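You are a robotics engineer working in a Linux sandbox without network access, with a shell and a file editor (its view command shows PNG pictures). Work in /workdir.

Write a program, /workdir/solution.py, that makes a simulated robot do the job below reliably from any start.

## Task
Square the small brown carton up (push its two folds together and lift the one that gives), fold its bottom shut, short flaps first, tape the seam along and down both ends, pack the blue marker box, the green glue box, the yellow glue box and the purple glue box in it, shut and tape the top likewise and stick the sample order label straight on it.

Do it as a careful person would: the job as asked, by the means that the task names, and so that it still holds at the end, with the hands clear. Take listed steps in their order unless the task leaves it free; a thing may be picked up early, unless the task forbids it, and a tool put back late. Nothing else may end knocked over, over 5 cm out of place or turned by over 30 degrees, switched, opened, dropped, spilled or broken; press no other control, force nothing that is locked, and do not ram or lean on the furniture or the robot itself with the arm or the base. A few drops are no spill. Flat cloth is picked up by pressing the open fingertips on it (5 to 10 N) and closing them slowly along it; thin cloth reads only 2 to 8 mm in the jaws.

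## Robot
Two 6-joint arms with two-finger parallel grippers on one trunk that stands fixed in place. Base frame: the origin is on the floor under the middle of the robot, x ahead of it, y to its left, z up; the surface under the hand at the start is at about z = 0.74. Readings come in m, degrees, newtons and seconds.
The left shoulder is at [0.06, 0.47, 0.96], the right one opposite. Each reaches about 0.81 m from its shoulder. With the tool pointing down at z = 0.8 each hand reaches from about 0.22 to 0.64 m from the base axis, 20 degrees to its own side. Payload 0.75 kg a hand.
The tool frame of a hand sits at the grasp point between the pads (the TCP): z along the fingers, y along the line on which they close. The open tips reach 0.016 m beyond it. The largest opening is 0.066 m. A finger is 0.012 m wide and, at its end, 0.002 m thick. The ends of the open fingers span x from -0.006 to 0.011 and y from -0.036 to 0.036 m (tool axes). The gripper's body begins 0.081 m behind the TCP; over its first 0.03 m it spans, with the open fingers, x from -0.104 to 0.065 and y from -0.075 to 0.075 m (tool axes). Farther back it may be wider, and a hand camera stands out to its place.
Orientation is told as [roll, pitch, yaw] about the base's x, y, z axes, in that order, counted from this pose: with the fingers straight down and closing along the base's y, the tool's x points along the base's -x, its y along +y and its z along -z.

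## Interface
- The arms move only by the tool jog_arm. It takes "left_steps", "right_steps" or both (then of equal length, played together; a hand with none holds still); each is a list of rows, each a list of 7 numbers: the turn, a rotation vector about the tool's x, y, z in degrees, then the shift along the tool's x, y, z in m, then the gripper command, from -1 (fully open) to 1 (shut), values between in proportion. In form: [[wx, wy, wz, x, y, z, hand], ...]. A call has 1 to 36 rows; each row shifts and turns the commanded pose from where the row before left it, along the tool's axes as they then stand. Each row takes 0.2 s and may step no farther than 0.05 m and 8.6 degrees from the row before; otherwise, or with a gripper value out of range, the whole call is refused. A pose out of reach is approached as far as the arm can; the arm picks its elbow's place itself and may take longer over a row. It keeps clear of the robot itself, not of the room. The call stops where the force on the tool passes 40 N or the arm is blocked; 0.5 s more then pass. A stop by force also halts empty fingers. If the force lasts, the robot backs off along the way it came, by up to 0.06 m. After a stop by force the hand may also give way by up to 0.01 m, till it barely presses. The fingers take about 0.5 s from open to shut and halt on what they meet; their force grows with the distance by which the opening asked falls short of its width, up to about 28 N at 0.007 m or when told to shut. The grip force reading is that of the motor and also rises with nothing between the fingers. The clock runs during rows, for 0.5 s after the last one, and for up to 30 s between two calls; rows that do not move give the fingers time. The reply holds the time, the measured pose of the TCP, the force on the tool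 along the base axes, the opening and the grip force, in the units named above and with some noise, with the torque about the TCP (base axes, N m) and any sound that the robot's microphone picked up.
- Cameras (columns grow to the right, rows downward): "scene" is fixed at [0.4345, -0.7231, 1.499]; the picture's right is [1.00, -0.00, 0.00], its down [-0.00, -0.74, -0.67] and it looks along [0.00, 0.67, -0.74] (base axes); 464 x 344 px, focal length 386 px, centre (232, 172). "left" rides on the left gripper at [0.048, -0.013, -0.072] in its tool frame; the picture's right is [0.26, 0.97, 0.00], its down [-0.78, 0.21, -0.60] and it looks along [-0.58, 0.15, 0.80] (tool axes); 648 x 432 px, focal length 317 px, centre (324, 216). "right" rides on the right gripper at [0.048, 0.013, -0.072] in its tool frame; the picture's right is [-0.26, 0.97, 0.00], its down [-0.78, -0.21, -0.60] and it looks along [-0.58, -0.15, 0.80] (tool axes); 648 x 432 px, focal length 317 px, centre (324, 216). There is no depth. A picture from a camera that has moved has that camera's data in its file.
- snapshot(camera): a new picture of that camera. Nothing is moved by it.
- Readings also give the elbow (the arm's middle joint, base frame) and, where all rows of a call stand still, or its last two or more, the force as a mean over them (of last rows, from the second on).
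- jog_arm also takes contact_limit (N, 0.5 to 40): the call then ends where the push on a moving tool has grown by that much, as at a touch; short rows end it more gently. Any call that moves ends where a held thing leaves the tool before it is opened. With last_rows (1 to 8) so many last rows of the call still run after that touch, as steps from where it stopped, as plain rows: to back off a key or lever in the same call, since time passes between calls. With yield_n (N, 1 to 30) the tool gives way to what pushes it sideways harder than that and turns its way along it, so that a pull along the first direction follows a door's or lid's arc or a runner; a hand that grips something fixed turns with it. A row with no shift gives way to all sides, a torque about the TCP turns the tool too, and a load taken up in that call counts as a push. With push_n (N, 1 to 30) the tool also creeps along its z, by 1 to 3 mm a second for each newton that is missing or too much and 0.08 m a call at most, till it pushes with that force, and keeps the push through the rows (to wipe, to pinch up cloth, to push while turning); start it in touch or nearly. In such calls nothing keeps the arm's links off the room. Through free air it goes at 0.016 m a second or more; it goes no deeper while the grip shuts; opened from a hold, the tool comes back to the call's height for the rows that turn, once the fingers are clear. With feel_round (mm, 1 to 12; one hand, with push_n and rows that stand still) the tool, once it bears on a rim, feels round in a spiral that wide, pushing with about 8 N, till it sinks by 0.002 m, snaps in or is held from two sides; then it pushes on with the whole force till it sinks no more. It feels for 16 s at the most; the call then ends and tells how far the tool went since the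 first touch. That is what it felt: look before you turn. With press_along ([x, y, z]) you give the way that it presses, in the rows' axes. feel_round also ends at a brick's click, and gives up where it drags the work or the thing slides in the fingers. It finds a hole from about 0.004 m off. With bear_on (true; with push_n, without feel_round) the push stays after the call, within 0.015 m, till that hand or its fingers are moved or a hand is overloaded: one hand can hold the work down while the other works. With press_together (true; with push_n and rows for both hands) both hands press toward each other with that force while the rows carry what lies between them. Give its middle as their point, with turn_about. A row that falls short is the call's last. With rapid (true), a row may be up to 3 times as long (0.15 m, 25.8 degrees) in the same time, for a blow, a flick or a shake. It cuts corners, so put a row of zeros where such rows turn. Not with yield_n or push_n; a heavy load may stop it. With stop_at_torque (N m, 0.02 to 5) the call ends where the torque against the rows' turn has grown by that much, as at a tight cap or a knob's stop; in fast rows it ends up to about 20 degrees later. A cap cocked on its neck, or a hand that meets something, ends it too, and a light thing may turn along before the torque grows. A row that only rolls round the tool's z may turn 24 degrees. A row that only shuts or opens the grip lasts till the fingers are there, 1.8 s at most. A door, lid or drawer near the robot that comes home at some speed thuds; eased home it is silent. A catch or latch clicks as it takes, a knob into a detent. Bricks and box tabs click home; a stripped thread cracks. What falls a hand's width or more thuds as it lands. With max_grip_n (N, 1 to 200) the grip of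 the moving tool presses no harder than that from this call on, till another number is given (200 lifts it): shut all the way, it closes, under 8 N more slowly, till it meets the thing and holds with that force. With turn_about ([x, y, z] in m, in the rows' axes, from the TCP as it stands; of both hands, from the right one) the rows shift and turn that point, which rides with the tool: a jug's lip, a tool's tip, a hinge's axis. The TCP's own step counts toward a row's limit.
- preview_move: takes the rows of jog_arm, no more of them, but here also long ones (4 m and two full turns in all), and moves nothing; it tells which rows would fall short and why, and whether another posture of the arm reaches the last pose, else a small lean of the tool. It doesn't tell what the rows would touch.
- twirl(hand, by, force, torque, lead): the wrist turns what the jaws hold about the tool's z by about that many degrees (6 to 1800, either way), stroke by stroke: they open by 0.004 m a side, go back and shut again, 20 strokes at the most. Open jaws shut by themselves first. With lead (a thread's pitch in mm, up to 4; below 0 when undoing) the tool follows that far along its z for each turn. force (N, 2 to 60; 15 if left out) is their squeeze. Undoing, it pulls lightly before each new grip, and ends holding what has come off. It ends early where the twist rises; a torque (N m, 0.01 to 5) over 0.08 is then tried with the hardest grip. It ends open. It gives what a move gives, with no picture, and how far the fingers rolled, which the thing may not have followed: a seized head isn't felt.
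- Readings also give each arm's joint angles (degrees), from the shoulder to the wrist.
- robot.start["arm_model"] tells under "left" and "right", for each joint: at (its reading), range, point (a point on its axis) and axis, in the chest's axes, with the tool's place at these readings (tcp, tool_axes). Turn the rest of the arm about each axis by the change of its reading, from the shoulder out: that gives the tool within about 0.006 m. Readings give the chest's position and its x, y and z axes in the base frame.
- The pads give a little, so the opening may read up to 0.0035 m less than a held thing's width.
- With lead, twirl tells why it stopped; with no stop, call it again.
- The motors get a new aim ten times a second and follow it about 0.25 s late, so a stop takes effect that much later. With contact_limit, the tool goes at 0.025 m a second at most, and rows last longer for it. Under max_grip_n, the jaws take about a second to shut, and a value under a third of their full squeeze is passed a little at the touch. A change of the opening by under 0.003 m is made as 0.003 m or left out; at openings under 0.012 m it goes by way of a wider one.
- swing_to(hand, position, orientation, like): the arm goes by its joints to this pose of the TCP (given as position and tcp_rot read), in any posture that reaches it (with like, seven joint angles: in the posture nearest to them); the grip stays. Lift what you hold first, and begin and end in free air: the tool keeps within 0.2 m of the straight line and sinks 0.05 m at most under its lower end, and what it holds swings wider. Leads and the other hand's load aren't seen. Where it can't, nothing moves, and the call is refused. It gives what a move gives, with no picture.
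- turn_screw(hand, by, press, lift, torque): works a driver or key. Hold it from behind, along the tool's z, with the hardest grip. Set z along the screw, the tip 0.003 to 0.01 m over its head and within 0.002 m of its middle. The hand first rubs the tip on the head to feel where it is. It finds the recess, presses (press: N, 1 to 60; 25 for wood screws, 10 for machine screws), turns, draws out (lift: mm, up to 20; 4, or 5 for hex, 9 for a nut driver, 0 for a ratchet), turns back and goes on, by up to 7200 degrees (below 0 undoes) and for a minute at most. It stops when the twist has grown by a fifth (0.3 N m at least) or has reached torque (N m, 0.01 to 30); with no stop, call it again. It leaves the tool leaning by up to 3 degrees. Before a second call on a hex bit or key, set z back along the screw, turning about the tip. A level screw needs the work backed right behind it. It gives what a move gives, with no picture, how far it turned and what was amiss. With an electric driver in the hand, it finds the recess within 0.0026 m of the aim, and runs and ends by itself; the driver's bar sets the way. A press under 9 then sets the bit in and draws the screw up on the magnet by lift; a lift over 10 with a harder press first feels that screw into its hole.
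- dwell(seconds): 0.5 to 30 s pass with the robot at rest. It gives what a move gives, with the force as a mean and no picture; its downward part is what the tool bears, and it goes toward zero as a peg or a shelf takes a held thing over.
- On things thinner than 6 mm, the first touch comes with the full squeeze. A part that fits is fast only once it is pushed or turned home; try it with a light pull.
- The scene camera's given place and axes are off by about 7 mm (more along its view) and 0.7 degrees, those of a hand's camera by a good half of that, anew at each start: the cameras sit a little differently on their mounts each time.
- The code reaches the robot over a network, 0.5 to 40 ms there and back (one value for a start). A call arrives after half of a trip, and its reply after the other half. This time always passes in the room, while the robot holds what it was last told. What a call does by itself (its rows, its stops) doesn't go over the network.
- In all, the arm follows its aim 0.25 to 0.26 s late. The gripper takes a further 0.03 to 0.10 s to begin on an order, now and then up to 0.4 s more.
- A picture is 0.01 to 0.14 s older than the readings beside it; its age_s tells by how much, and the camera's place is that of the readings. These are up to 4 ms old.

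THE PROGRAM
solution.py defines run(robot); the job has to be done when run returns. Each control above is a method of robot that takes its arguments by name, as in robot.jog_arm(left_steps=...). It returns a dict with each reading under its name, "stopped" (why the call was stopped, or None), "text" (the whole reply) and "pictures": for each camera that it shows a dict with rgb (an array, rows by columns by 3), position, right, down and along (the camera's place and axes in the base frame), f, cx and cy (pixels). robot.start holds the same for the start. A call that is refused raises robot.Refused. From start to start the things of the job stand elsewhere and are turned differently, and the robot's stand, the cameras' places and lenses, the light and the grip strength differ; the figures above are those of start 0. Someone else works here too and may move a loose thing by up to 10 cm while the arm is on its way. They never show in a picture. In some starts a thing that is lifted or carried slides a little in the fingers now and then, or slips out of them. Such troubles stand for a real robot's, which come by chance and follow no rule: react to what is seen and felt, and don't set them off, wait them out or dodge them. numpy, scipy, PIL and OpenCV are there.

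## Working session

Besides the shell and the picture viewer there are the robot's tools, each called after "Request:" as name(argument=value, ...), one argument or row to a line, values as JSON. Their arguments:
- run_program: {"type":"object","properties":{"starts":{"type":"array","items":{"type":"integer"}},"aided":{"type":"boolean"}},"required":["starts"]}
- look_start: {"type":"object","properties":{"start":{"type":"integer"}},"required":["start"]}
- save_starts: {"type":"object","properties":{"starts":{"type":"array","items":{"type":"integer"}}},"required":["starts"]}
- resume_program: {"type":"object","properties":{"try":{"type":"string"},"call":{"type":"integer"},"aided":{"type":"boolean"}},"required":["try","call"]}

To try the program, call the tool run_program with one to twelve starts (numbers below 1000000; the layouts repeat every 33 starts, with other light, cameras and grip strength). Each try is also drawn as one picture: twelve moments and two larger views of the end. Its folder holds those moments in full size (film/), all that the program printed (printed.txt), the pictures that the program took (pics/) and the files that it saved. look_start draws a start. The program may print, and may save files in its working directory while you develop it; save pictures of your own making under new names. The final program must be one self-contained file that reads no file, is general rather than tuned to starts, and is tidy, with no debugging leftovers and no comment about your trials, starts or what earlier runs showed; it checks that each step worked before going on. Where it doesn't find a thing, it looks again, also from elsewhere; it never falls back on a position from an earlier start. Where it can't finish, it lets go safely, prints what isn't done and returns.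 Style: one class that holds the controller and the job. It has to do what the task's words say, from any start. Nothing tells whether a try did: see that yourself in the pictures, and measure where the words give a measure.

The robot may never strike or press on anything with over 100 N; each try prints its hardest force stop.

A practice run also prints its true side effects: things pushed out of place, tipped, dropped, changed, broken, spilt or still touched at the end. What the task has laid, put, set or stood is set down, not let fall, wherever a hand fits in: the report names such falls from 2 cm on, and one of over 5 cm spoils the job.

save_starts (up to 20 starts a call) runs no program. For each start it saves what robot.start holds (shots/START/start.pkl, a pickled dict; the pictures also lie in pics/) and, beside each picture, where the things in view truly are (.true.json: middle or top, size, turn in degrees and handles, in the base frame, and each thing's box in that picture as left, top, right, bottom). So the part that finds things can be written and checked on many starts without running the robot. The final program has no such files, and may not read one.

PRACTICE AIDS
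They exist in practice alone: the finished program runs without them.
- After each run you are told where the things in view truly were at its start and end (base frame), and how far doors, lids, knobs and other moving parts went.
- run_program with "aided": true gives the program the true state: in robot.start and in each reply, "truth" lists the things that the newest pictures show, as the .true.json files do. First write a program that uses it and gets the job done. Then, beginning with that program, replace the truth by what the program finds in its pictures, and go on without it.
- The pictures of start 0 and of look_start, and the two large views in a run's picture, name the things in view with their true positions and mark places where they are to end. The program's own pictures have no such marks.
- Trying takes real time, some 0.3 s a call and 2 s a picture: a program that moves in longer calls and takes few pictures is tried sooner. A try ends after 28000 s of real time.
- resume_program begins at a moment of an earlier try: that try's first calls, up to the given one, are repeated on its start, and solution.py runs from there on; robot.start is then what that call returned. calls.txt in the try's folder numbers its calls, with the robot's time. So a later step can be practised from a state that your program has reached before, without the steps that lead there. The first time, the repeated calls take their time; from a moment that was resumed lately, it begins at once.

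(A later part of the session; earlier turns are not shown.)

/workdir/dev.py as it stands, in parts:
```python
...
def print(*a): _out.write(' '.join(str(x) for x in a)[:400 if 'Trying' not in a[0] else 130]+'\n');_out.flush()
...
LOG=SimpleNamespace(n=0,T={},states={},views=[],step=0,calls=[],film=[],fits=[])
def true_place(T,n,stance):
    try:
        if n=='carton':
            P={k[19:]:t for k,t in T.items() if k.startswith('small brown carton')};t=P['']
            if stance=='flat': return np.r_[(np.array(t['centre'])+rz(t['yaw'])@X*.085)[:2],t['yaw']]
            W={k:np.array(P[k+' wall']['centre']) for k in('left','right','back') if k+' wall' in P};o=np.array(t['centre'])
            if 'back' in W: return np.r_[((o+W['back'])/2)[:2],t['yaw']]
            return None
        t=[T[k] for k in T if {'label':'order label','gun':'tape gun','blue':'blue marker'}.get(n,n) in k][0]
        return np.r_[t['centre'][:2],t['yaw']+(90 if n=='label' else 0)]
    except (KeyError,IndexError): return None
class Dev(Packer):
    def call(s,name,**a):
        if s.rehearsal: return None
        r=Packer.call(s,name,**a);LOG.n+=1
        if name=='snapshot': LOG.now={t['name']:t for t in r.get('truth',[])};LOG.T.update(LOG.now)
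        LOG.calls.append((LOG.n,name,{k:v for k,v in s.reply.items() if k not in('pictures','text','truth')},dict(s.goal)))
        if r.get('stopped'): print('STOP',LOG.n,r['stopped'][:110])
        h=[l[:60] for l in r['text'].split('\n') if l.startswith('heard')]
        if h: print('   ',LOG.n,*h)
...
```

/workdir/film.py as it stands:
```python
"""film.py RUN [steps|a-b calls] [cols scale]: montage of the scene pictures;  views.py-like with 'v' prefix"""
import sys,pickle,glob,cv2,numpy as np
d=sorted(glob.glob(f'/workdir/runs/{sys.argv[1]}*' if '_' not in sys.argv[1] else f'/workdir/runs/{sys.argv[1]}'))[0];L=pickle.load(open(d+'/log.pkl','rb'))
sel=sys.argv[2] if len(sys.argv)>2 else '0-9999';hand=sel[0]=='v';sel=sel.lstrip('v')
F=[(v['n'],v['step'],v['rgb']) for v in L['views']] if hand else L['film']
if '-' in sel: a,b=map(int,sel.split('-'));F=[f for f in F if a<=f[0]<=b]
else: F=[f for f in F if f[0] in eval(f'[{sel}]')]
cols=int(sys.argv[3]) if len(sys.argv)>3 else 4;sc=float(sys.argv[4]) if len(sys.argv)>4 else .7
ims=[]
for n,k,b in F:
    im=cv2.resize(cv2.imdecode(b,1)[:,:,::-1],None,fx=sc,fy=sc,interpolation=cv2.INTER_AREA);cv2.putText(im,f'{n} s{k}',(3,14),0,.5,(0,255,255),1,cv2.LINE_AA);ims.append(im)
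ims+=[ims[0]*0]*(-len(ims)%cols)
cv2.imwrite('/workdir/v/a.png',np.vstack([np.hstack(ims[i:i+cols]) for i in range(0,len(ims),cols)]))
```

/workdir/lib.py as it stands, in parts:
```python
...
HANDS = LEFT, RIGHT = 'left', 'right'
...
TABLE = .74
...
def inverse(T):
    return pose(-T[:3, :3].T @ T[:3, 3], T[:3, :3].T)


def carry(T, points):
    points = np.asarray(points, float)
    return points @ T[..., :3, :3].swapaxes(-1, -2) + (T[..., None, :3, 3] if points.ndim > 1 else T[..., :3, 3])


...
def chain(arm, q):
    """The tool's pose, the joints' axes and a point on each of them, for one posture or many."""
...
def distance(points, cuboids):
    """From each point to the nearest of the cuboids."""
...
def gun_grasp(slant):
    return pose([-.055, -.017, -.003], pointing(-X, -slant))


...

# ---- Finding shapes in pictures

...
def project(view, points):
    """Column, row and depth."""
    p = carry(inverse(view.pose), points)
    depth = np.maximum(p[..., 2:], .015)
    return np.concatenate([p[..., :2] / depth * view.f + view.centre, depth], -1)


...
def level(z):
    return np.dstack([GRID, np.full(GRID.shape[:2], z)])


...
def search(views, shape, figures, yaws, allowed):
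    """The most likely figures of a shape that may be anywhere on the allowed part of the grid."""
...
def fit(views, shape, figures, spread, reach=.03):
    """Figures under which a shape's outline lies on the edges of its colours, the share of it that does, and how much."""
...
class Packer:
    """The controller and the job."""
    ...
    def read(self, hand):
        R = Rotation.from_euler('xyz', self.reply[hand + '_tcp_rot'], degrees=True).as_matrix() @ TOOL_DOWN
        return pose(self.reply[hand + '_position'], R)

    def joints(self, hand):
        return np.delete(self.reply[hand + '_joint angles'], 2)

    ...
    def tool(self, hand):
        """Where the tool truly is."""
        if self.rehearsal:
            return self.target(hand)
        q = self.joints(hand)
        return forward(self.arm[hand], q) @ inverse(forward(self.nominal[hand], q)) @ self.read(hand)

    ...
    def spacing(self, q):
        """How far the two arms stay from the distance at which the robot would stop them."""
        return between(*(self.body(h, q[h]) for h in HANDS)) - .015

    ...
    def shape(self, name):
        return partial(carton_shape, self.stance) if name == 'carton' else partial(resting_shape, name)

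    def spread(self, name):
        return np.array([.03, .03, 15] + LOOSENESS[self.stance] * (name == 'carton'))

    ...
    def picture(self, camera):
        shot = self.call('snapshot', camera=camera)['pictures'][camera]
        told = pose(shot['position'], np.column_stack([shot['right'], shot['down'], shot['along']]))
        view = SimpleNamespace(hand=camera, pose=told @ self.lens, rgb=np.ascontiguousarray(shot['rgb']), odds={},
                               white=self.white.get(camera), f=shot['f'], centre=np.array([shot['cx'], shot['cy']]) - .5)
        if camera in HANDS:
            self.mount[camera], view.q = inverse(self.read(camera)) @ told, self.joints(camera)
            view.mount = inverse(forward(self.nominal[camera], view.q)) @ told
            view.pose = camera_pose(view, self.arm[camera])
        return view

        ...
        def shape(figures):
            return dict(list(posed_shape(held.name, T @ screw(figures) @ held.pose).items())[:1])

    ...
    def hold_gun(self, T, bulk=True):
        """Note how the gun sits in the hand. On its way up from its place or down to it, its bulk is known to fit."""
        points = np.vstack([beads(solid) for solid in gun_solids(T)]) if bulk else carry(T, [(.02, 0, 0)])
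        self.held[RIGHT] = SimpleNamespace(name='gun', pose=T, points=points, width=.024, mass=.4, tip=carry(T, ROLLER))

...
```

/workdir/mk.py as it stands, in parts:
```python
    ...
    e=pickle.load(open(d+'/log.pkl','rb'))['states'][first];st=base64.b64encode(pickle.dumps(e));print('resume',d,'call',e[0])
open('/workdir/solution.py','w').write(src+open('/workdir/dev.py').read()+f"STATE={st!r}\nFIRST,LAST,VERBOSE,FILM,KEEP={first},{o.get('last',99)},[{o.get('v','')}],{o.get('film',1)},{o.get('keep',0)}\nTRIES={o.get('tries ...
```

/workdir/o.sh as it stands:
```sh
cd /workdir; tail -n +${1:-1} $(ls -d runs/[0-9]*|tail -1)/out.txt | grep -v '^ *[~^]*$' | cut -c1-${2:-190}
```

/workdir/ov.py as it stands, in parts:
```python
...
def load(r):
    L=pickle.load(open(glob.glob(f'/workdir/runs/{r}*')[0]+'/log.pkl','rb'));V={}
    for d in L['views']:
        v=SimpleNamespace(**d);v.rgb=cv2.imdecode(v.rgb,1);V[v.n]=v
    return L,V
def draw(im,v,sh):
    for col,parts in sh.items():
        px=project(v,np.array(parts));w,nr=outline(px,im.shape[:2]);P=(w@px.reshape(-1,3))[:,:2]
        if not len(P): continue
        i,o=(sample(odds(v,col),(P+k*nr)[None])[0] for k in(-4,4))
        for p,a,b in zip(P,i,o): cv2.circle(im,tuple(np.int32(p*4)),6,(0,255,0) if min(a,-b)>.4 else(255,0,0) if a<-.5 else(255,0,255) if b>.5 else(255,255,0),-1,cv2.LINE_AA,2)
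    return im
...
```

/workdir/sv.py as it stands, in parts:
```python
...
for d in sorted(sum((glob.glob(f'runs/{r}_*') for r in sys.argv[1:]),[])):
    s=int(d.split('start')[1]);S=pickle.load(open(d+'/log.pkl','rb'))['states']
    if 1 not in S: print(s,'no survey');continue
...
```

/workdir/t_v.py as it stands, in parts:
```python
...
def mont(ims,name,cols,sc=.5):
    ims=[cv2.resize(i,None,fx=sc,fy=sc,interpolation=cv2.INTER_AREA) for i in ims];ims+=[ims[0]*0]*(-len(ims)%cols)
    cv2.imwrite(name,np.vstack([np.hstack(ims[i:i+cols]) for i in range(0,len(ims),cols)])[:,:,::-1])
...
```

Request:
resume_program(
  try="083_start34",
  call=91,
  aided=true,
)

```text
start 34: the program ran to its end; ended at 197 s after 45 calls; force stops 0; side effects: none; picture: runs/085_start34/film.png
truly, at the start (base frame, m): small brown carton middle [0.384, -0.063, 0.742], turned -62.0 degrees; blue marker box middle [0.484, 0.225, 0.76], turned -179.0 degrees; small brown carton inside top [0.344, -0.084, 0.828], turned -62.0 degrees; green glue box middle [0.527, 0.126, 0.761], turned -4.0 degrees; yellow glue box middle [0.318, 0.142, 0.754], turned -146.0 degrees; purple glue box middle [0.272, 0.326, 0.754], turned 145.0 degrees; sample order label middle [0.52, -0.431, 0.815], turned -94.0 degrees; small brown carton left bottom flap middle [0.288, -0.074, 0.749], turned to 0.0 degrees (shut 90.0, open 0.0); small brown carton front bottom flap middle [0.301, -0.107, 0.742], turned to 0.0 degrees (shut 90.0, open 0.0); small brown carton left wall middle [0.367, -0.032, 0.749], turned to 2.0 degrees (shut 90.0, open 0.0); small brown carton left top flap middle [0.447, 0.01, 0.749], turned to 0.0 degrees (shut 90.0, open 0.0); small brown carton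 back bottom flap middle [0.379, -0.257, 0.752], turned to 0.0 degrees (shut 90.0, open 0.0); small brown carton back wall middle [0.463, -0.214, 0.752], turned to 178.0 degrees (shut 90.0, open 0.0); small brown carton front top flap middle [0.467, -0.02, 0.742], turned to 0.0 degrees (shut 90.0, open 0.0); small brown carton back top flap middle [0.546, -0.17, 0.752], turned to 0.0 degrees (shut 90.0, open 0.0)
truly, at the end (base frame, m): small brown carton middle [0.44, 0.022, 0.742], turned -93.0 degrees; green glue box middle [0.582, 0.396, 0.761], turned -91.0 degrees; yellow glue box middle [0.46, 0.417, 0.754], turned 180.0 degrees; purple glue box middle [0.272, 0.326, 0.754], turned 145.0 degrees; sample order label middle [0.52, -0.431, 0.815], turned -94.0 degrees; small brown carton back bottom flap middle [0.346, 0.019, 0.915], turned to 0.0 degrees (shut 90.0, open 0.0); small brown carton back wall middle [0.44, 0.014, 0.915], turned to 92.6 degrees (shut 90.0, open 0.0); small brown carton left bottom flap middle [0.356, 0.145, 0.829], turned to 0.0 degrees (shut 90.0, open 0.0); small brown carton right bottom flap middle [0.343, -0.099, 0.828], turned to 0.0 degrees (shut 90.0, open 0.0); small brown carton right wall middle [0.433, -0.104, 0.829], turned to 87.4 degrees (shut 90.0, open 0.0); small brown carton left wall middle [0.446, 0.14, 0.829], turned to 87.4 degrees (shut 90.0, open 0.0); small brown carton back top flap middle [0.533, 0.009, 0.915], turned to 0.0 degrees (shut 90.0, open 0.0); small brown carton right top flap middle [0.523, -0.108, 0.828], turned to -0.0 degrees (shut 90.0, open 0.0); small brown carton left top flap middle [0.536, 0.135, 0.829], turned to 0.0 degrees (shut 90.0, open 0.0); small brown carton front bottom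 flap middle [0.346, 0.027, 0.742], turned to 0.8 degrees (shut 90.0, open 0.0)
truly, parts that move: small brown carton left bottom flap turns from 90 (shut) to 0 (open) degrees: 0 at the start, 0 to 0 on the way, 0 at the end; small brown carton front bottom flap turns from 90 (shut) to 0 (open) degrees: 0 at the start, 0 to 0.8 on the way, 0.8 at the end; small brown carton left wall turns from 90 (shut) to 0 (open) degrees: 2 at the start, 2 to 134.4 on the way, 87.4 at the end; small brown carton left top flap turns from 90 (shut) to 0 (open) degrees: 0 at the start, 0 to 0 on the way, 0 at the end; small brown carton back bottom flap turns from 90 (shut) to 0 (open) degrees: 0 at the start, 0 to 0 on the way, 0 at the end; small brown carton back wall turns from 90 (shut) to 0 (open) degrees: 178 at the start, 45.6 to 178 on the way, 92.6 at the end; small brown carton front top flap turns from 90 (shut) to 0 (open) degrees: 0 at the start, 0 to 0.1 on the way, 0.1 at the end; small brown carton back top flap turns from 90 (shut) to 0 (open) degrees: 0 at the start, 0 to 0 on the way, 0 at the end
```

```bash
cd /workdir && ./o.sh | tail -n +12
```

```text
[115]  R(441,-89,928) e(5,1,14) F(-2,-5,9) g66| B(441,31,744) y-94 t1 LW94 
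[117]  R(442,-84,928) e(7,0,17) F(-3,-7,12) g66| B(441,31,743) y-94 t1 LW95 
[119]  L(442,110,970) e(-1,-2,2) F(-7,6,-3) g0| R(441,-75,927) e(5,4,17) F(0,-2,13) g66| B(440,31,742) y-94 t1 LW98 
[121]  L(443,110,933) e(0,-2,5) F(3,-1,12) g0| B(440,31,742) y-94 t0 LW98 
[124]  L(446,143,925) e(2,4,3) F(5,-3,12) g0| R(437,-57,913) e(0,1,-1) F(-6,-5,-1) g66| B(440,31,742) y-94 t0 LW109 
[126]  R(433,-118,991) e(-1,0,-3) F(6,4,0) g66| B(440,31,742) y-94 t0 LW109 
[128]  L(447,199,885) e(1,3,-5) F(7,-4,0) g0| B(440,22,742) y-93 t0 LW134 
[131]  L(442,90,981) e(-1,1,1) F(-8,9,-3) g0| B(440,22,742) y-93 t0 LW88 
  see 135 carton  (442,21,-93,87,0,0,0,0) moved(1,-8,-1) err(2,3,0) 0.89 318
[136] end B(440,22,742) y-93 t0 LW87 
time 197.2 calls 136
```

```bash
cd /workdir && ls runs/083_start33/pics | head -8; cat runs/083_start33/pics/004_left.json | head -c 600; echo; du -sh runs; df -h /workdir | tail -1; cat t_v.py | head -40
```

```text
000_left.json
000_left.png
000_right.json
000_right.png
000_scene.json
000_scene.png
007_left.json
007_left.png

1.8G	runs
/dev/vda        252G  3.6G   78G   5% /
from lib import *
import pickle,glob,time,sys
np.set_printoptions(precision=2,suppress=True,linewidth=220)
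STARTS=[0,3,5,10,13,15,18,19,20,26,27,32]
def load(s,run='065'):
    V,T,e=pickle.load(open(f'runs/{run}_start{s}/views.pkl','rb'));return [SimpleNamespace(**v) for v in V],T,e
def mont(ims,name,cols,sc=.5):
    ims=[cv2.resize(i,None,fx=sc,fy=sc,interpolation=cv2.INTER_AREA) for i in ims];ims+=[ims[0]*0]*(-len(ims)%cols)
    cv2.imwrite(name,np.vstack([np.hstack(ims[i:i+cols]) for i in range(0,len(ims),cols)])[:,:,::-1])
def prep(V):
    for h in HANDS:
        W=[v for v in V if v.hand==h];w=white_balance(W)
        for v in W: v.white=w;v.odds={}
    return V
def draw(v,S,bg=None):
    im=v.rgb.copy() if bg is None else np.dstack([(odds(v,bg)*100+128).astype(np.uint8)]*3)
    for c,parts in S.items():
        px=project(v,np.array(parts));w,n=outline(px,im.shape[:2])
        for p in (w@px.reshape(-1,3))[:,:2]: cv2.circle(im,tuple(np.int32(p*16)),12,(255,0,0),-1,cv2.LINE_AA,4)
    return im
def truth(T,n):
    if n=='carton':
        t=T['small brown carton'];return np.r_[(np.array(t['centre'])+rz(t['yaw'])@X*.085)[:2],t['yaw']]
    if n=='leaflet' and n not in T: return np.full(3,np.nan)
    t=[T[k] for k in T if {'label':'order label','gun':'tape gun','blue':'blue marker'}.get(n,n) in k][0]
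    return np.r_[t['centre'][:2],t['yaw']+(90 if n in('label','leaflet') else 0)]cat: runs/083_start33/pics/004_left.json: No such file or directory
```

```bash
cd /workdir && ls runs/083_start33/pics | sed -n 7,16p | tr '\n' ' '; cat runs/083_start33/pics/007_left.json | head -c 500; cat > svl.py <<'E'
"""survey views of a dev run, rebuilt from pics/"""
import pickle,glob,json,sys
from lib import *
np.set_printoptions(precision=3,suppress=True,linewidth=200)
src=open('/workdir/dev.py').read();exec(src[src.index('def true_place'):src.index('class Dev')])
def survey(r):
    d=glob.glob(f'/workdir/runs/{r}*')[0];L=pickle.load(open(d+'/log.pkl','rb'));n1,st,T=L['states'][1];st=pickle.loads(st);T=pickle.loads(T)
    c=Packer.__new__(Packer);vars(c).update(st);V=[]
    for n,name,rep,_ in L['calls']:
        for h in HANDS:
            f=glob.glob(f'{d}/pics/{n:03d}_{h}.png')
            if name=='snapshot' and f and n<n1:
                j=json.load(open(f[0][:-3]+'json'));c.reply=rep
                j['rgb']=cv2.imread(f[0])[:,:,::-1];c.call=lambda *a,**k:{'pictures':{h:j}};V.append(c.picture(h))
    return c,V,T
E
python3 -c "
from svl import *
c,V,T=survey('083_start33');print(len(V))
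"
```

```text
007_left.json 007_left.png 008_right.json 008_right.png 011_left.json 011_left.png 012_right.json 012_right.png 014_left.json 014_left.png {"position": [0.3969, 0.4216, 1.2019], "right": [-0.9301, 0.3561, -0.0905], "down": [0.3442, 0.9307, 0.1238], "along": [0.1283, 0.084, -0.9881], "f": 316.8, "cx": 324.0, "cy": 216.0, "age_s": 0.027}11
```

```bash
cd /workdir && python3 - <<'E'
s=open('svl.py').read()
a=s.index("    for n,name,rep,_ in L['calls']:");b=s.index("    return c,V,T")
s=s[:a]+'''    for (n,name,rep,_),f in zip([x for x in L['calls'] if x[1]=='snapshot' and x[0]<n1],sorted(glob.glob(d+'/pics/*.png'))[3:]):
        h=f[:-4].split('_')[-1]
        if h in HANDS:
            j=json.load(open(f[:-3]+'json'));c.reply=rep
            j['rgb']=cv2.imread(f)[:,:,::-1];c.call=lambda *a,**k:{'pictures':{h:j}};V.append(c.picture(h))
'''+s[b:]
open('svl.py','w').write(s)
E
python3 - <<'E'
from svl import *
from ov import draw
from t_v import mont
c,V,T=survey('083_start33');print(len(V))
t=true_place(T,'gun','flat');print(t)
sh=c.shape('gun')
for f in t,c.place['gun']:
    r=fit(V,sh,f,c.spread('gun'));print(r.figures,r.share,r.count)
floor=level(TABLE+.01);allowed=distance(floor,[c.table])==0;print(c.table[[0,7]])
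print(search(V,sh,np.array([.45,0,0]),np.arange(-90,90,10),allowed))
W=[v for v in V if (lambda p:(p[:2]>0).all() and (p[:2]<[648,432]).all() and p[2]>.05)(project(v,np.r_[t[:2],.77]))]
print(len(W));mont([draw(v.rgb.copy(),v,sh(t)) for v in W[:6]],'v/a.png',3,.6)
E
```

```text
22
[ 0.4  -0.56  4.  ]
[ 0.41 -0.56  4.9 ] 0.8634146341463415 708
[  0.41  -0.53 -40.61] 0.58298755186722 562
[[ 0.13 -0.73  0.  ]
 [ 0.8   0.52  1.  ]]
[  0.42  -0.52 -50.  ]
7
```

View /workdir/v/a.png

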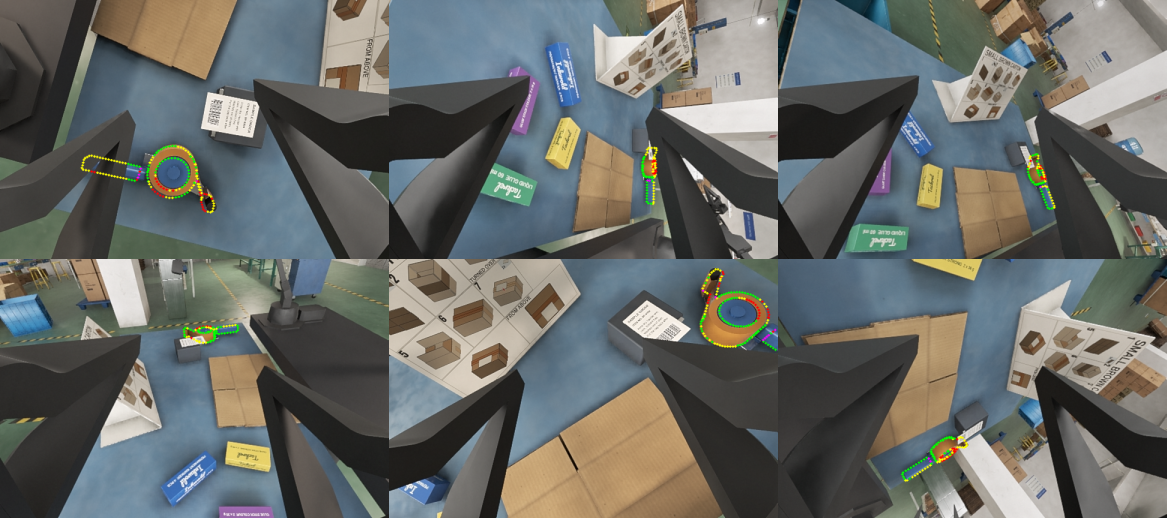

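```bash
cd /workdir && python3 - <<'E'
from svl import *
L=pickle.load(open('runs/083_start39/log.pkl','rb'));st=pickle.loads(L['states'][7][1]);c=Packer.__new__(Packer);vars(c).update(st)
c.hold_gun(inverse(gun_grasp(54)))
for n,name,rep,goal in L['calls']:
    if 222<=n<=238 or 250<=n<=259:
        c.reply=rep;q={h:c.joints(h) for h in HANDS}
        print(n,name[:4],'R',np.round(q[RIGHT]),'goal',np.round(goal[RIGHT]),'F',rep['right_ft_force'],'sp %.3f %.3f'%(c.spacing(q),c.spacing(goal)),np.round(c.tool(RIGHT)[:3,3]*1e3),np.round(c.tool(LEFT)[:3,3]*1e3))
print(c.arm[RIGHT].zero,c.arm[LEFT].zero)
E
sed -n 228,232p runs/083_start39/calls.txt | cut -c1-250; python3 film.py 083_start39 v222-253 3 .55
```

```text
222 jog_ R [ 40.  36.  33.   6.  74. -29.] goal [ 40.  35.  34.   6.  73. -30.] F [-5.8, -4.5, -6.8] sp 0.098 0.096 [ 526.  -47. 1111.] [ 315.   37. 1096.]
223 snap R [ 40.  36.  33.   6.  74. -29.] goal [ 40.  35.  34.   6.  73. -30.] F [-5.8, -4.5, -6.8] sp 0.098 0.096 [ 526.  -47. 1111.] [ 315.   37. 1096.]
224 snap R [ 40.  36.  33.   6.  74. -29.] goal [ 40.  35.  34.   6.  73. -30.] F [-5.8, -4.5, -6.8] sp 0.098 0.096 [ 526.  -47. 1111.] [ 315.   37. 1096.]
225 jog_ R [ 40.  36.  33.   6.  74. -29.] goal [ 40.  35.  34.   6.  73. -30.] F [-4.4, -4.1, -6.1] sp 0.079 0.083 [ 526.  -47. 1110.] [ 319.   37. 1004.]
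226 jog_ R [ 40.  36.  33.   6.  74. -29.] goal [ 40.  35.  34.   6.  73. -30.] F [-4.2, -3.1, -5.3] sp 0.093 0.100 [ 526.  -47. 1110.] [321.  37. 956.]
227 jog_ R [ 40.  37.  33.   6.  74. -29.] goal [ 40.  35.  34.   6.  73. -30.] F [-3.7, -3.5, -5.5] sp 0.096 0.100 [ 526.  -46. 1110.] [322.  39. 947.]
228 jog_ R [ 39.  35.  49.  10.  62. -32.] goal [ 39.  30.  49.  10.  62. -32.] F [20.4, 17.0, -1.1] sp 0.078 0.089 [ 526.  -39. 1040.] [322.  39. 947.]
229 jog_ R [ 39.  35.  49.  10.  62. -32.] goal [ 39.  30.  49.  10.  62. -32.] F [1.0, 2.4, -2.7] sp 0.078 0.089 [ 526.  -40. 1038.] [322.  39. 947.]
230 jog_ R [ 39.  35.  49.  10.  62. -32.] goal [ 39.  35.  49.  10.  62. -32.] F [-0.9, -0.3, -3.2] sp 0.078 0.080 [ 525.  -40. 1038.] [324.  35. 959.]
231 jog_ R [ 39.  35.  49.  10.  62. -32.] goal [ 39.  35.  49.  10.  62. -32.] F [-0.1, -0.7, -3.7] sp 0.078 0.080 [ 525.  -40. 1038.] [324.  35. 960.]
232 jog_ R [ 39.  35.  49.  10.  62. -32.] goal [ 39.  35.  49.  10.  62. -32.] F [-1.2, -0.5, -4.1] sp 0.101 0.091 [ 525.  -40. 1037.] [ 314.   40. 1004.]
233 jog_ R [ 39.  35.  49.  10.  62. -32.] goal [ 39.  35.  49.  10.  62. -32.] F [-0.8, -0.5, -3.5] sp 0.118 0.102 [ 526.  -40. 1037.] [ 312.   42. 1044.]
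234 jog_ R [ 39.  34.  47.  10.  66. -31.] goal [ 39.  33.  47.  10.  66. -32.] F [2.0, 2.5, -6.1] sp 0.115 0.094 [ 522.  -49. 1051.] [ 312.   42. 1045.]
235 jog_ R [ 39.  38.  31.  10.  78. -29.] goal [ 39.  37.  32.   9.  77. -30.] F [-9.0, -6.6, -9.5] sp 0.101 0.091 [ 521.  -49. 1102.] [ 312.   42. 1046.]
236 jog_ R [ 39.  38.  31.  10.  78. -29.] goal [ 39.  37.  32.   9.  77. -30.] F [-7.7, -4.5, -8.4] sp 0.247 0.243 [ 521.  -49. 1102.] [ 338.  232. 1158.]
237 jog_ R [ 34.  36.  42.  10.  81. -28.] goal [ 38.  -0.  74.  15.  94. -32.] F [-5.1, -4.0, -7.0] sp 0.290 0.316 [ 524. -102. 1044.] [ 338.  232. 1158.]
238 jog_ R [ 34.  36.  42.  10.  81. -28.] goal [ 34.  36.  42.  10.  81. -28.] F [-4.7, -3.7, -6.6] sp 0.288 0.285 [ 523. -101. 1044.] [ 338.  232. 1158.]
250 jog_ R [ 35.   1.  75.  21.  95. -21.] goal [ 35.   1.  74.  21.  95. -22.] F [2.5, 2.5, -4.6] sp 0.132 0.128 [ 329. -184. 1150.] [ 330.   37. 1109.]
251 jog_ R [ 38.  32.  43.   9.  66. -33.] goal [ 38.  32.  42.   9.  66. -33.] F [-7.6, -6.9, -7.6] sp 0.104 0.100 [ 530.  -52. 1111.] [ 330.   36. 1110.]
252 snap R [ 38.  32.  43.   9.  66. -33.] goal [ 38.  32.  42.   9.  66. -33.] F [-7.6, -6.9, -7.6] sp 0.104 0.100 [ 530.  -52. 1111.] [ 330.   36. 1110.]
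253 snap R [ 38.  32.  43.   9.  66. -33.] goal [ 38.  32.  42.   9.  66. -33.] F [-7.6, -6.9, -7.6] sp 0.104 0.100 [ 530.  -52. 1111.] [ 330.   36. 1110.]
254 jog_ R [ 38.  32.  42.   9.  66. -33.] goal [ 38.  32.  42.   9.  66. -33.] F [-7.1, -6.6, -7.7] sp 0.080 0.085 [ 530.  -51. 1111.] [ 333.   30. 1021.]
255 jog_ R [ 38.  32.  42.   9.  66. -33.] goal [ 38.  32.  42.   9.  66. -33.] F [-7.0, -5.8, -7.3] sp 0.086 0.101 [ 531.  -51. 1111.] [333.  27. 973.]
256 jog_ R [ 38.  32.  42.   9.  66. -33.] goal [ 38.  32.  42.   9.  66. -33.] F [-5.5, -5.1, -6.6] sp 0.089 0.101 [ 531.  -51. 1111.] [332.  30. 959.]
257 jog_ R [ 39.  31.  49.  11.  62. -34.] goal [ 39.  30.  49.  11.  62. -33.] F [9.1, 8.3, 0.2] sp 0.077 0.090 [ 524.  -47. 1083.] [332.  31. 959.]
258 jog_ R [ 39.  30.  49.  11.  62. -34.] goal [ 39.  30.  49.  11.  62. -33.] F [3.3, 3.0, -5.1] sp 0.079 0.090 [ 521.  -48. 1094.] [332.  31. 959.]
259 jog_ R [ 40.  28.  53.  10.  60. -32.] goal [ 40.  28.  52.  10.  60. -32.] F [9.5, 8.0, -0.9] sp 0.067 0.077 [ 507.  -43. 1095.] [332.  31. 958.]
[ 0.339  0.316  0.606  0.821 -0.932  0.294] [ 0.5   -0.149  0.019 -3.272  2.348  2.21 ]
228 434.9 s jog_arm
229 435.6 s jog_arm
230 437.3 s jog_arm
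231 439.0 s jog_arm
232 440.3 s jog_armTraceback (most recent call last):
  File "/workdir/film.py", line 13, in <module>
    cv2.imwrite('/workdir/v/a.png',np.vstack([np.hstack(ims[i:i+cols]) for i in range(0,len(ims),cols)]))
                                              ~~~~~~~~~^^^^^^^^^^^^^^^
    return _nx.concatenate(arrs, 1, dtype=dtype, casting=casting)
           ~~~~~~~~~~~~~~~^^^^^^^^^^^^^^^^^^^^^^^^^^^^^^^^^^^^^^^
ValueError: all the input array dimensions except for the concatenation axis must match exactly, but along dimension 0, the array at index 0 has size 238 and the array at index 1 has size 189
```

```bash
cd /workdir && cat t_g.py; cat > t_q.py <<'E'
from svl import *
def tau(arm,q,mass=0,pt=None):
    T,ax,o=chain(arm,q);s,e,w=o[1],o[2],o[3]
    pts=[(.8,s+.87*(e-s)),(.79,e+.35*(w-e)),(.32,e+.84*(w-e)),(.41,w+.047*T[:3,2]),(.71,w+.11*T[:3,2]),(mass,T[:3,3] if pt is None else carry(T,pt))]
    return sum(m*9.81*np.cross(p-s,Z)@ax[1] for m,p in pts)
if __name__=='__main__':
  for r,k in('083_start39',6),('080_start26',16),('079_start26',16):
    L=pickle.load(open(f'runs/{r}/log.pkl','rb'))
    if k not in L['states']: continue
    st=pickle.loads(L['states'][k][1]);c=Packer.__new__(Packer);vars(c).update(st);c.hold_gun(inverse(gun_grasp(54)));pt=c.held[RIGHT].points.mean(0)
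    n0=L['states'][k][0];n1=L['states'].get(k+1,[9999])[0];o=r
    for n,name,rep,goal in L['calls']:
        c.reply=rep;q=c.joints(RIGHT);t=abs(tau(c.arm[RIGHT],q,.4,pt))
        if n0<n<n1 and name=='jog_arm' and t>12.8: o+=f' {n}:{t:.1f}/{q[1]-goal[RIGHT][1]:.1f}'
    print(o)
E
python3 t_q.py
```

```text
from dry import *
import dry
def grid(fn,stance,xs,ys,yaw,setup=None):
    reasons={}
    for x in xs:
        o='%.2f '%x
        for y in ys:
            c=D(26);c.world={k:c.world[k] for k in('table','stand')};c.stance=stance;c.world['far']=[block([3,3,0],[4,4,1])]
            c.note('carton',[x,y,yaw,2 if stance=='flat' else 90,0,0,0,0]);WHY.clear()
            if setup: setup(c)
            if c.feasible(lambda:fn(c)): o+='#'
            else:
                l,w,*_=max(WHY,key=lambda w:w[0]);k=reasons.setdefault((l,w[:24]),(chr(97+len(reasons)),w));o+=k[0]
        print(o)
    for (l,_),(k,w) in reasons.items(): print('  ',k,SRC[l-1].strip()[:60],'|',w[:90])
if __name__=='__main__':
    ys=np.arange(-.14,.11,.02)
    print('square y from -.14 to .10');grid(D.square,'flat',np.arange(.32,.53,.02),ys,-90)
    print('upend (lying centre = flat y +.085)');grid(D.upend,'lying',np.arange(.36,.55,.02),ys+.085,-90)
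083_start39 221:13.3/0.7 222:14.2/1.0 225:14.2/1.0 226:14.2/1.0 227:14.2/1.1 228:14.3/5.3 229:14.3/5.3 230:14.3/0.0 231:14.3/0.0 232:14.3/0.1 233:14.3/0.1 234:14.1/1.7 235:14.2/1.3 236:14.2/1.4 237:13.9/36.5 238:13.9/0.0 239:13.9/0.1 240:13.9/0.1 241:13.9/0.1 242:13.9/0.1 243:13.8/0.1 244:13.8/0.2 251:13.9/0.2 254:13.9/0.3 255:13.9/0.4 256:13.9/0.4 257:13.9/1.3 258:13.7/0.2 259:13.5/-0.2 260:13.4/-0.6 261:13.2/-0.8 262:13.1/0.1 263:13.1/-0.0 271:13.0/-0.3 272:13.5/-0.7 273:13.6/0.8 274:13.8/0.4 275:13.8/0.7 276:13.9/0.6 277:13.9/0.8
080_start26 445:13.2/-0.2 446:13.8/-0.3 449:13.8/-0.3 451:13.8/-0.2 453:13.8/-0.2 454:13.8/-0.3 456:13.8/0.0 457:13.8/0.2 458:13.7/0.9 460:13.7/0.6 461:13.3/-0.3 463:13.2/0.4 465:13.1/0.0 466:13.0/0.4 468:12.9/0.2 479:14.0/-0.2 481:14.6/-0.2 483:14.7/-0.2 484:14.7/0.1 485:14.7/0.2 486:14.9/-0.0 488:14.9/0.0 490:15.0/0.3 492:15.0/1.0 494:13.1/0.7 496:13.1/0.6
079_start26
```

```bash
cd /workdir && python3 - <<'E'
from t_q import *
for r,k,ns in('083_start39',6,(222,227,228,235,237,239,241,243,245,246,251,257,258,259,272,274,276,277)),('080_start26',16,(446,456,458,460,479,481,483,486,488,490,492,494)):
    L=pickle.load(open(f'runs/{r}/log.pkl','rb'))
    st=pickle.loads(L['states'][k][1]);c=Packer.__new__(Packer);vars(c).update(st);c.hold_gun(inverse(gun_grasp(54)));pt=c.held[RIGHT].points.mean(0)
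    for n,name,rep,goal in L['calls']:
        if n in ns:
            c.reply=rep;q=c.joints(RIGHT);T,ax,o=chain(c.arm[RIGHT],q);F=np.array(rep['right_ft_force']);M=np.array(rep['right_wrist_torque'])
            ext=(np.cross(T[:3,3]-o[1],F)+M)@ax[1];own=abs(tau(c.arm[RIGHT],q))
            print(n,np.round(q),'dq2 %.1f'%(q[1]-goal[RIGHT][1]),np.round(T[:3,3]*1e3),'own %.1f gun %.1f ext %.1f sum %.1f'%(own,abs(tau(c.arm[RIGHT],q,.4,pt))-own,ext,own+ext))
E
```

```text
222 [ 40.  36.  33.   6.  74. -29.] dq2 1.0 [ 526.  -47. 1110.] own 11.7 gun 2.5 ext 3.2 sum 14.9
227 [ 40.  37.  33.   6.  74. -29.] dq2 1.1 [ 526.  -47. 1110.] own 11.7 gun 2.5 ext 2.8 sum 14.5
228 [ 39.  35.  49.  10.  62. -32.] dq2 5.3 [ 526.  -39. 1040.] own 11.8 gun 2.5 ext 2.9 sum 14.7
235 [ 39.  38.  31.  10.  78. -29.] dq2 1.3 [ 521.  -49. 1102.] own 11.8 gun 2.5 ext 4.2 sum 16.0
237 [ 34.  36.  42.  10.  81. -28.] dq2 36.5 [ 524. -102. 1044.] own 11.6 gun 2.3 ext 3.7 sum 15.3
239 [ 34.  36.  42.  10.  81. -28.] dq2 0.1 [ 524. -101. 1044.] own 11.6 gun 2.3 ext 3.4 sum 15.0
241 [ 34.  36.  42.  10.  81. -28.] dq2 0.1 [ 524. -101. 1045.] own 11.6 gun 2.3 ext 3.0 sum 14.6
243 [ 34.  37.  34.  10.  88. -27.] dq2 0.1 [ 520. -107. 1077.] own 11.5 gun 2.2 ext 4.2 sum 15.7
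245 [ 35.   1.  75.  21.  94. -22.] dq2 0.2 [ 332. -182. 1149.] own 6.8 gun 1.4 ext 1.4 sum 8.2
246 [ 35.   1.  75.  21.  95. -21.] dq2 0.2 [ 330. -184. 1149.] own 6.8 gun 1.4 ext 2.3 sum 9.0
251 [ 38.  32.  43.   9.  66. -33.] dq2 0.2 [ 530.  -52. 1111.] own 11.4 gun 2.5 ext 3.5 sum 14.9
257 [ 39.  31.  49.  11.  62. -34.] dq2 1.3 [ 523.  -46. 1083.] own 11.4 gun 2.5 ext 1.6 sum 12.9
258 [ 39.  30.  49.  11.  62. -34.] dq2 0.2 [ 521.  -48. 1095.] own 11.2 gun 2.5 ext 3.7 sum 14.9
259 [ 40.  28.  53.  10.  60. -32.] dq2 -0.2 [ 507.  -43. 1095.] own 11.0 gun 2.5 ext 2.4 sum 13.4
272 [ 96.  34.  49. -54.  78.  16.] dq2 -0.7 [ 146.  118. 1101.] own 11.4 gun 2.1 ext 2.5 sum 13.9
274 [ 97.  36.  51. -57.  78.  19.] dq2 0.4 [ 145.  123. 1073.] own 11.6 gun 2.1 ext 1.3 sum 13.0
276 [ 98.  38.  55. -62.  78.  21.] dq2 0.6 [ 149.  121. 1045.] own 11.8 gun 2.1 ext 0.6 sum 12.4
277 [ 97.  37.  52. -56.  77.  20.] dq2 0.8 [ 141.  125. 1056.] own 11.7 gun 2.1 ext 4.0 sum 15.8
446 [ 39.  30.  63.   8.  50. -31.] dq2 -0.3 [ 529.  -58. 1015.] own 11.3 gun 2.5 ext 3.6 sum 14.9
456 [ 39.  31.  66.  10.  47. -32.] dq2 0.0 [522. -51. 993.] own 11.3 gun 2.5 ext 3.2 sum 14.6
458 [ 41.  30.  67.   8.  46. -29.] dq2 0.9 [511. -44. 989.] own 11.3 gun 2.4 ext 2.6 sum 13.9
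460 [ 42.  30.  67.   8.  46. -28.] dq2 0.6 [505. -39. 992.] own 11.2 gun 2.4 ext 2.4 sum 13.7
479 [ 91.  38.  53. -47.  74.  21.] dq2 -0.2 [ 188.  120. 1028.] own 11.8 gun 2.2 ext -0.1 sum 11.8
481 [ 96.  46.  42. -52.  81.  19.] dq2 -0.2 [ 152.  139. 1020.] own 12.5 gun 2.2 ext 1.9 sum 14.4
483 [ 95.  46.  42. -52.  81.  19.] dq2 -0.2 [ 155.  138. 1021.] own 12.5 gun 2.2 ext 2.1 sum 14.6
486 [ 96.  49.  43. -55.  80.  22.] dq2 -0.0 [152. 142. 989.] own 12.7 gun 2.2 ext 1.3 sum 14.0
488 [ 96.  50.  44. -57.  80.  22.] dq2 0.0 [157. 140. 982.] own 12.7 gun 2.1 ext 0.3 sum 13.0
490 [ 96.  53.  46. -59.  79.  26.] dq2 0.3 [155. 141. 937.] own 12.9 gun 2.1 ext 0.5 sum 13.4
492 [ 96.  51.  45. -54.  78.  26.] dq2 1.0 [146. 146. 953.] own 12.8 gun 2.2 ext 3.8 sum 16.7
494 [ 98.  32.  56. -45.  81.  25.] dq2 0.7 [ 114.   94. 1061.] own 11.1 gun 2.0 ext 2.2 sum 13.3
```

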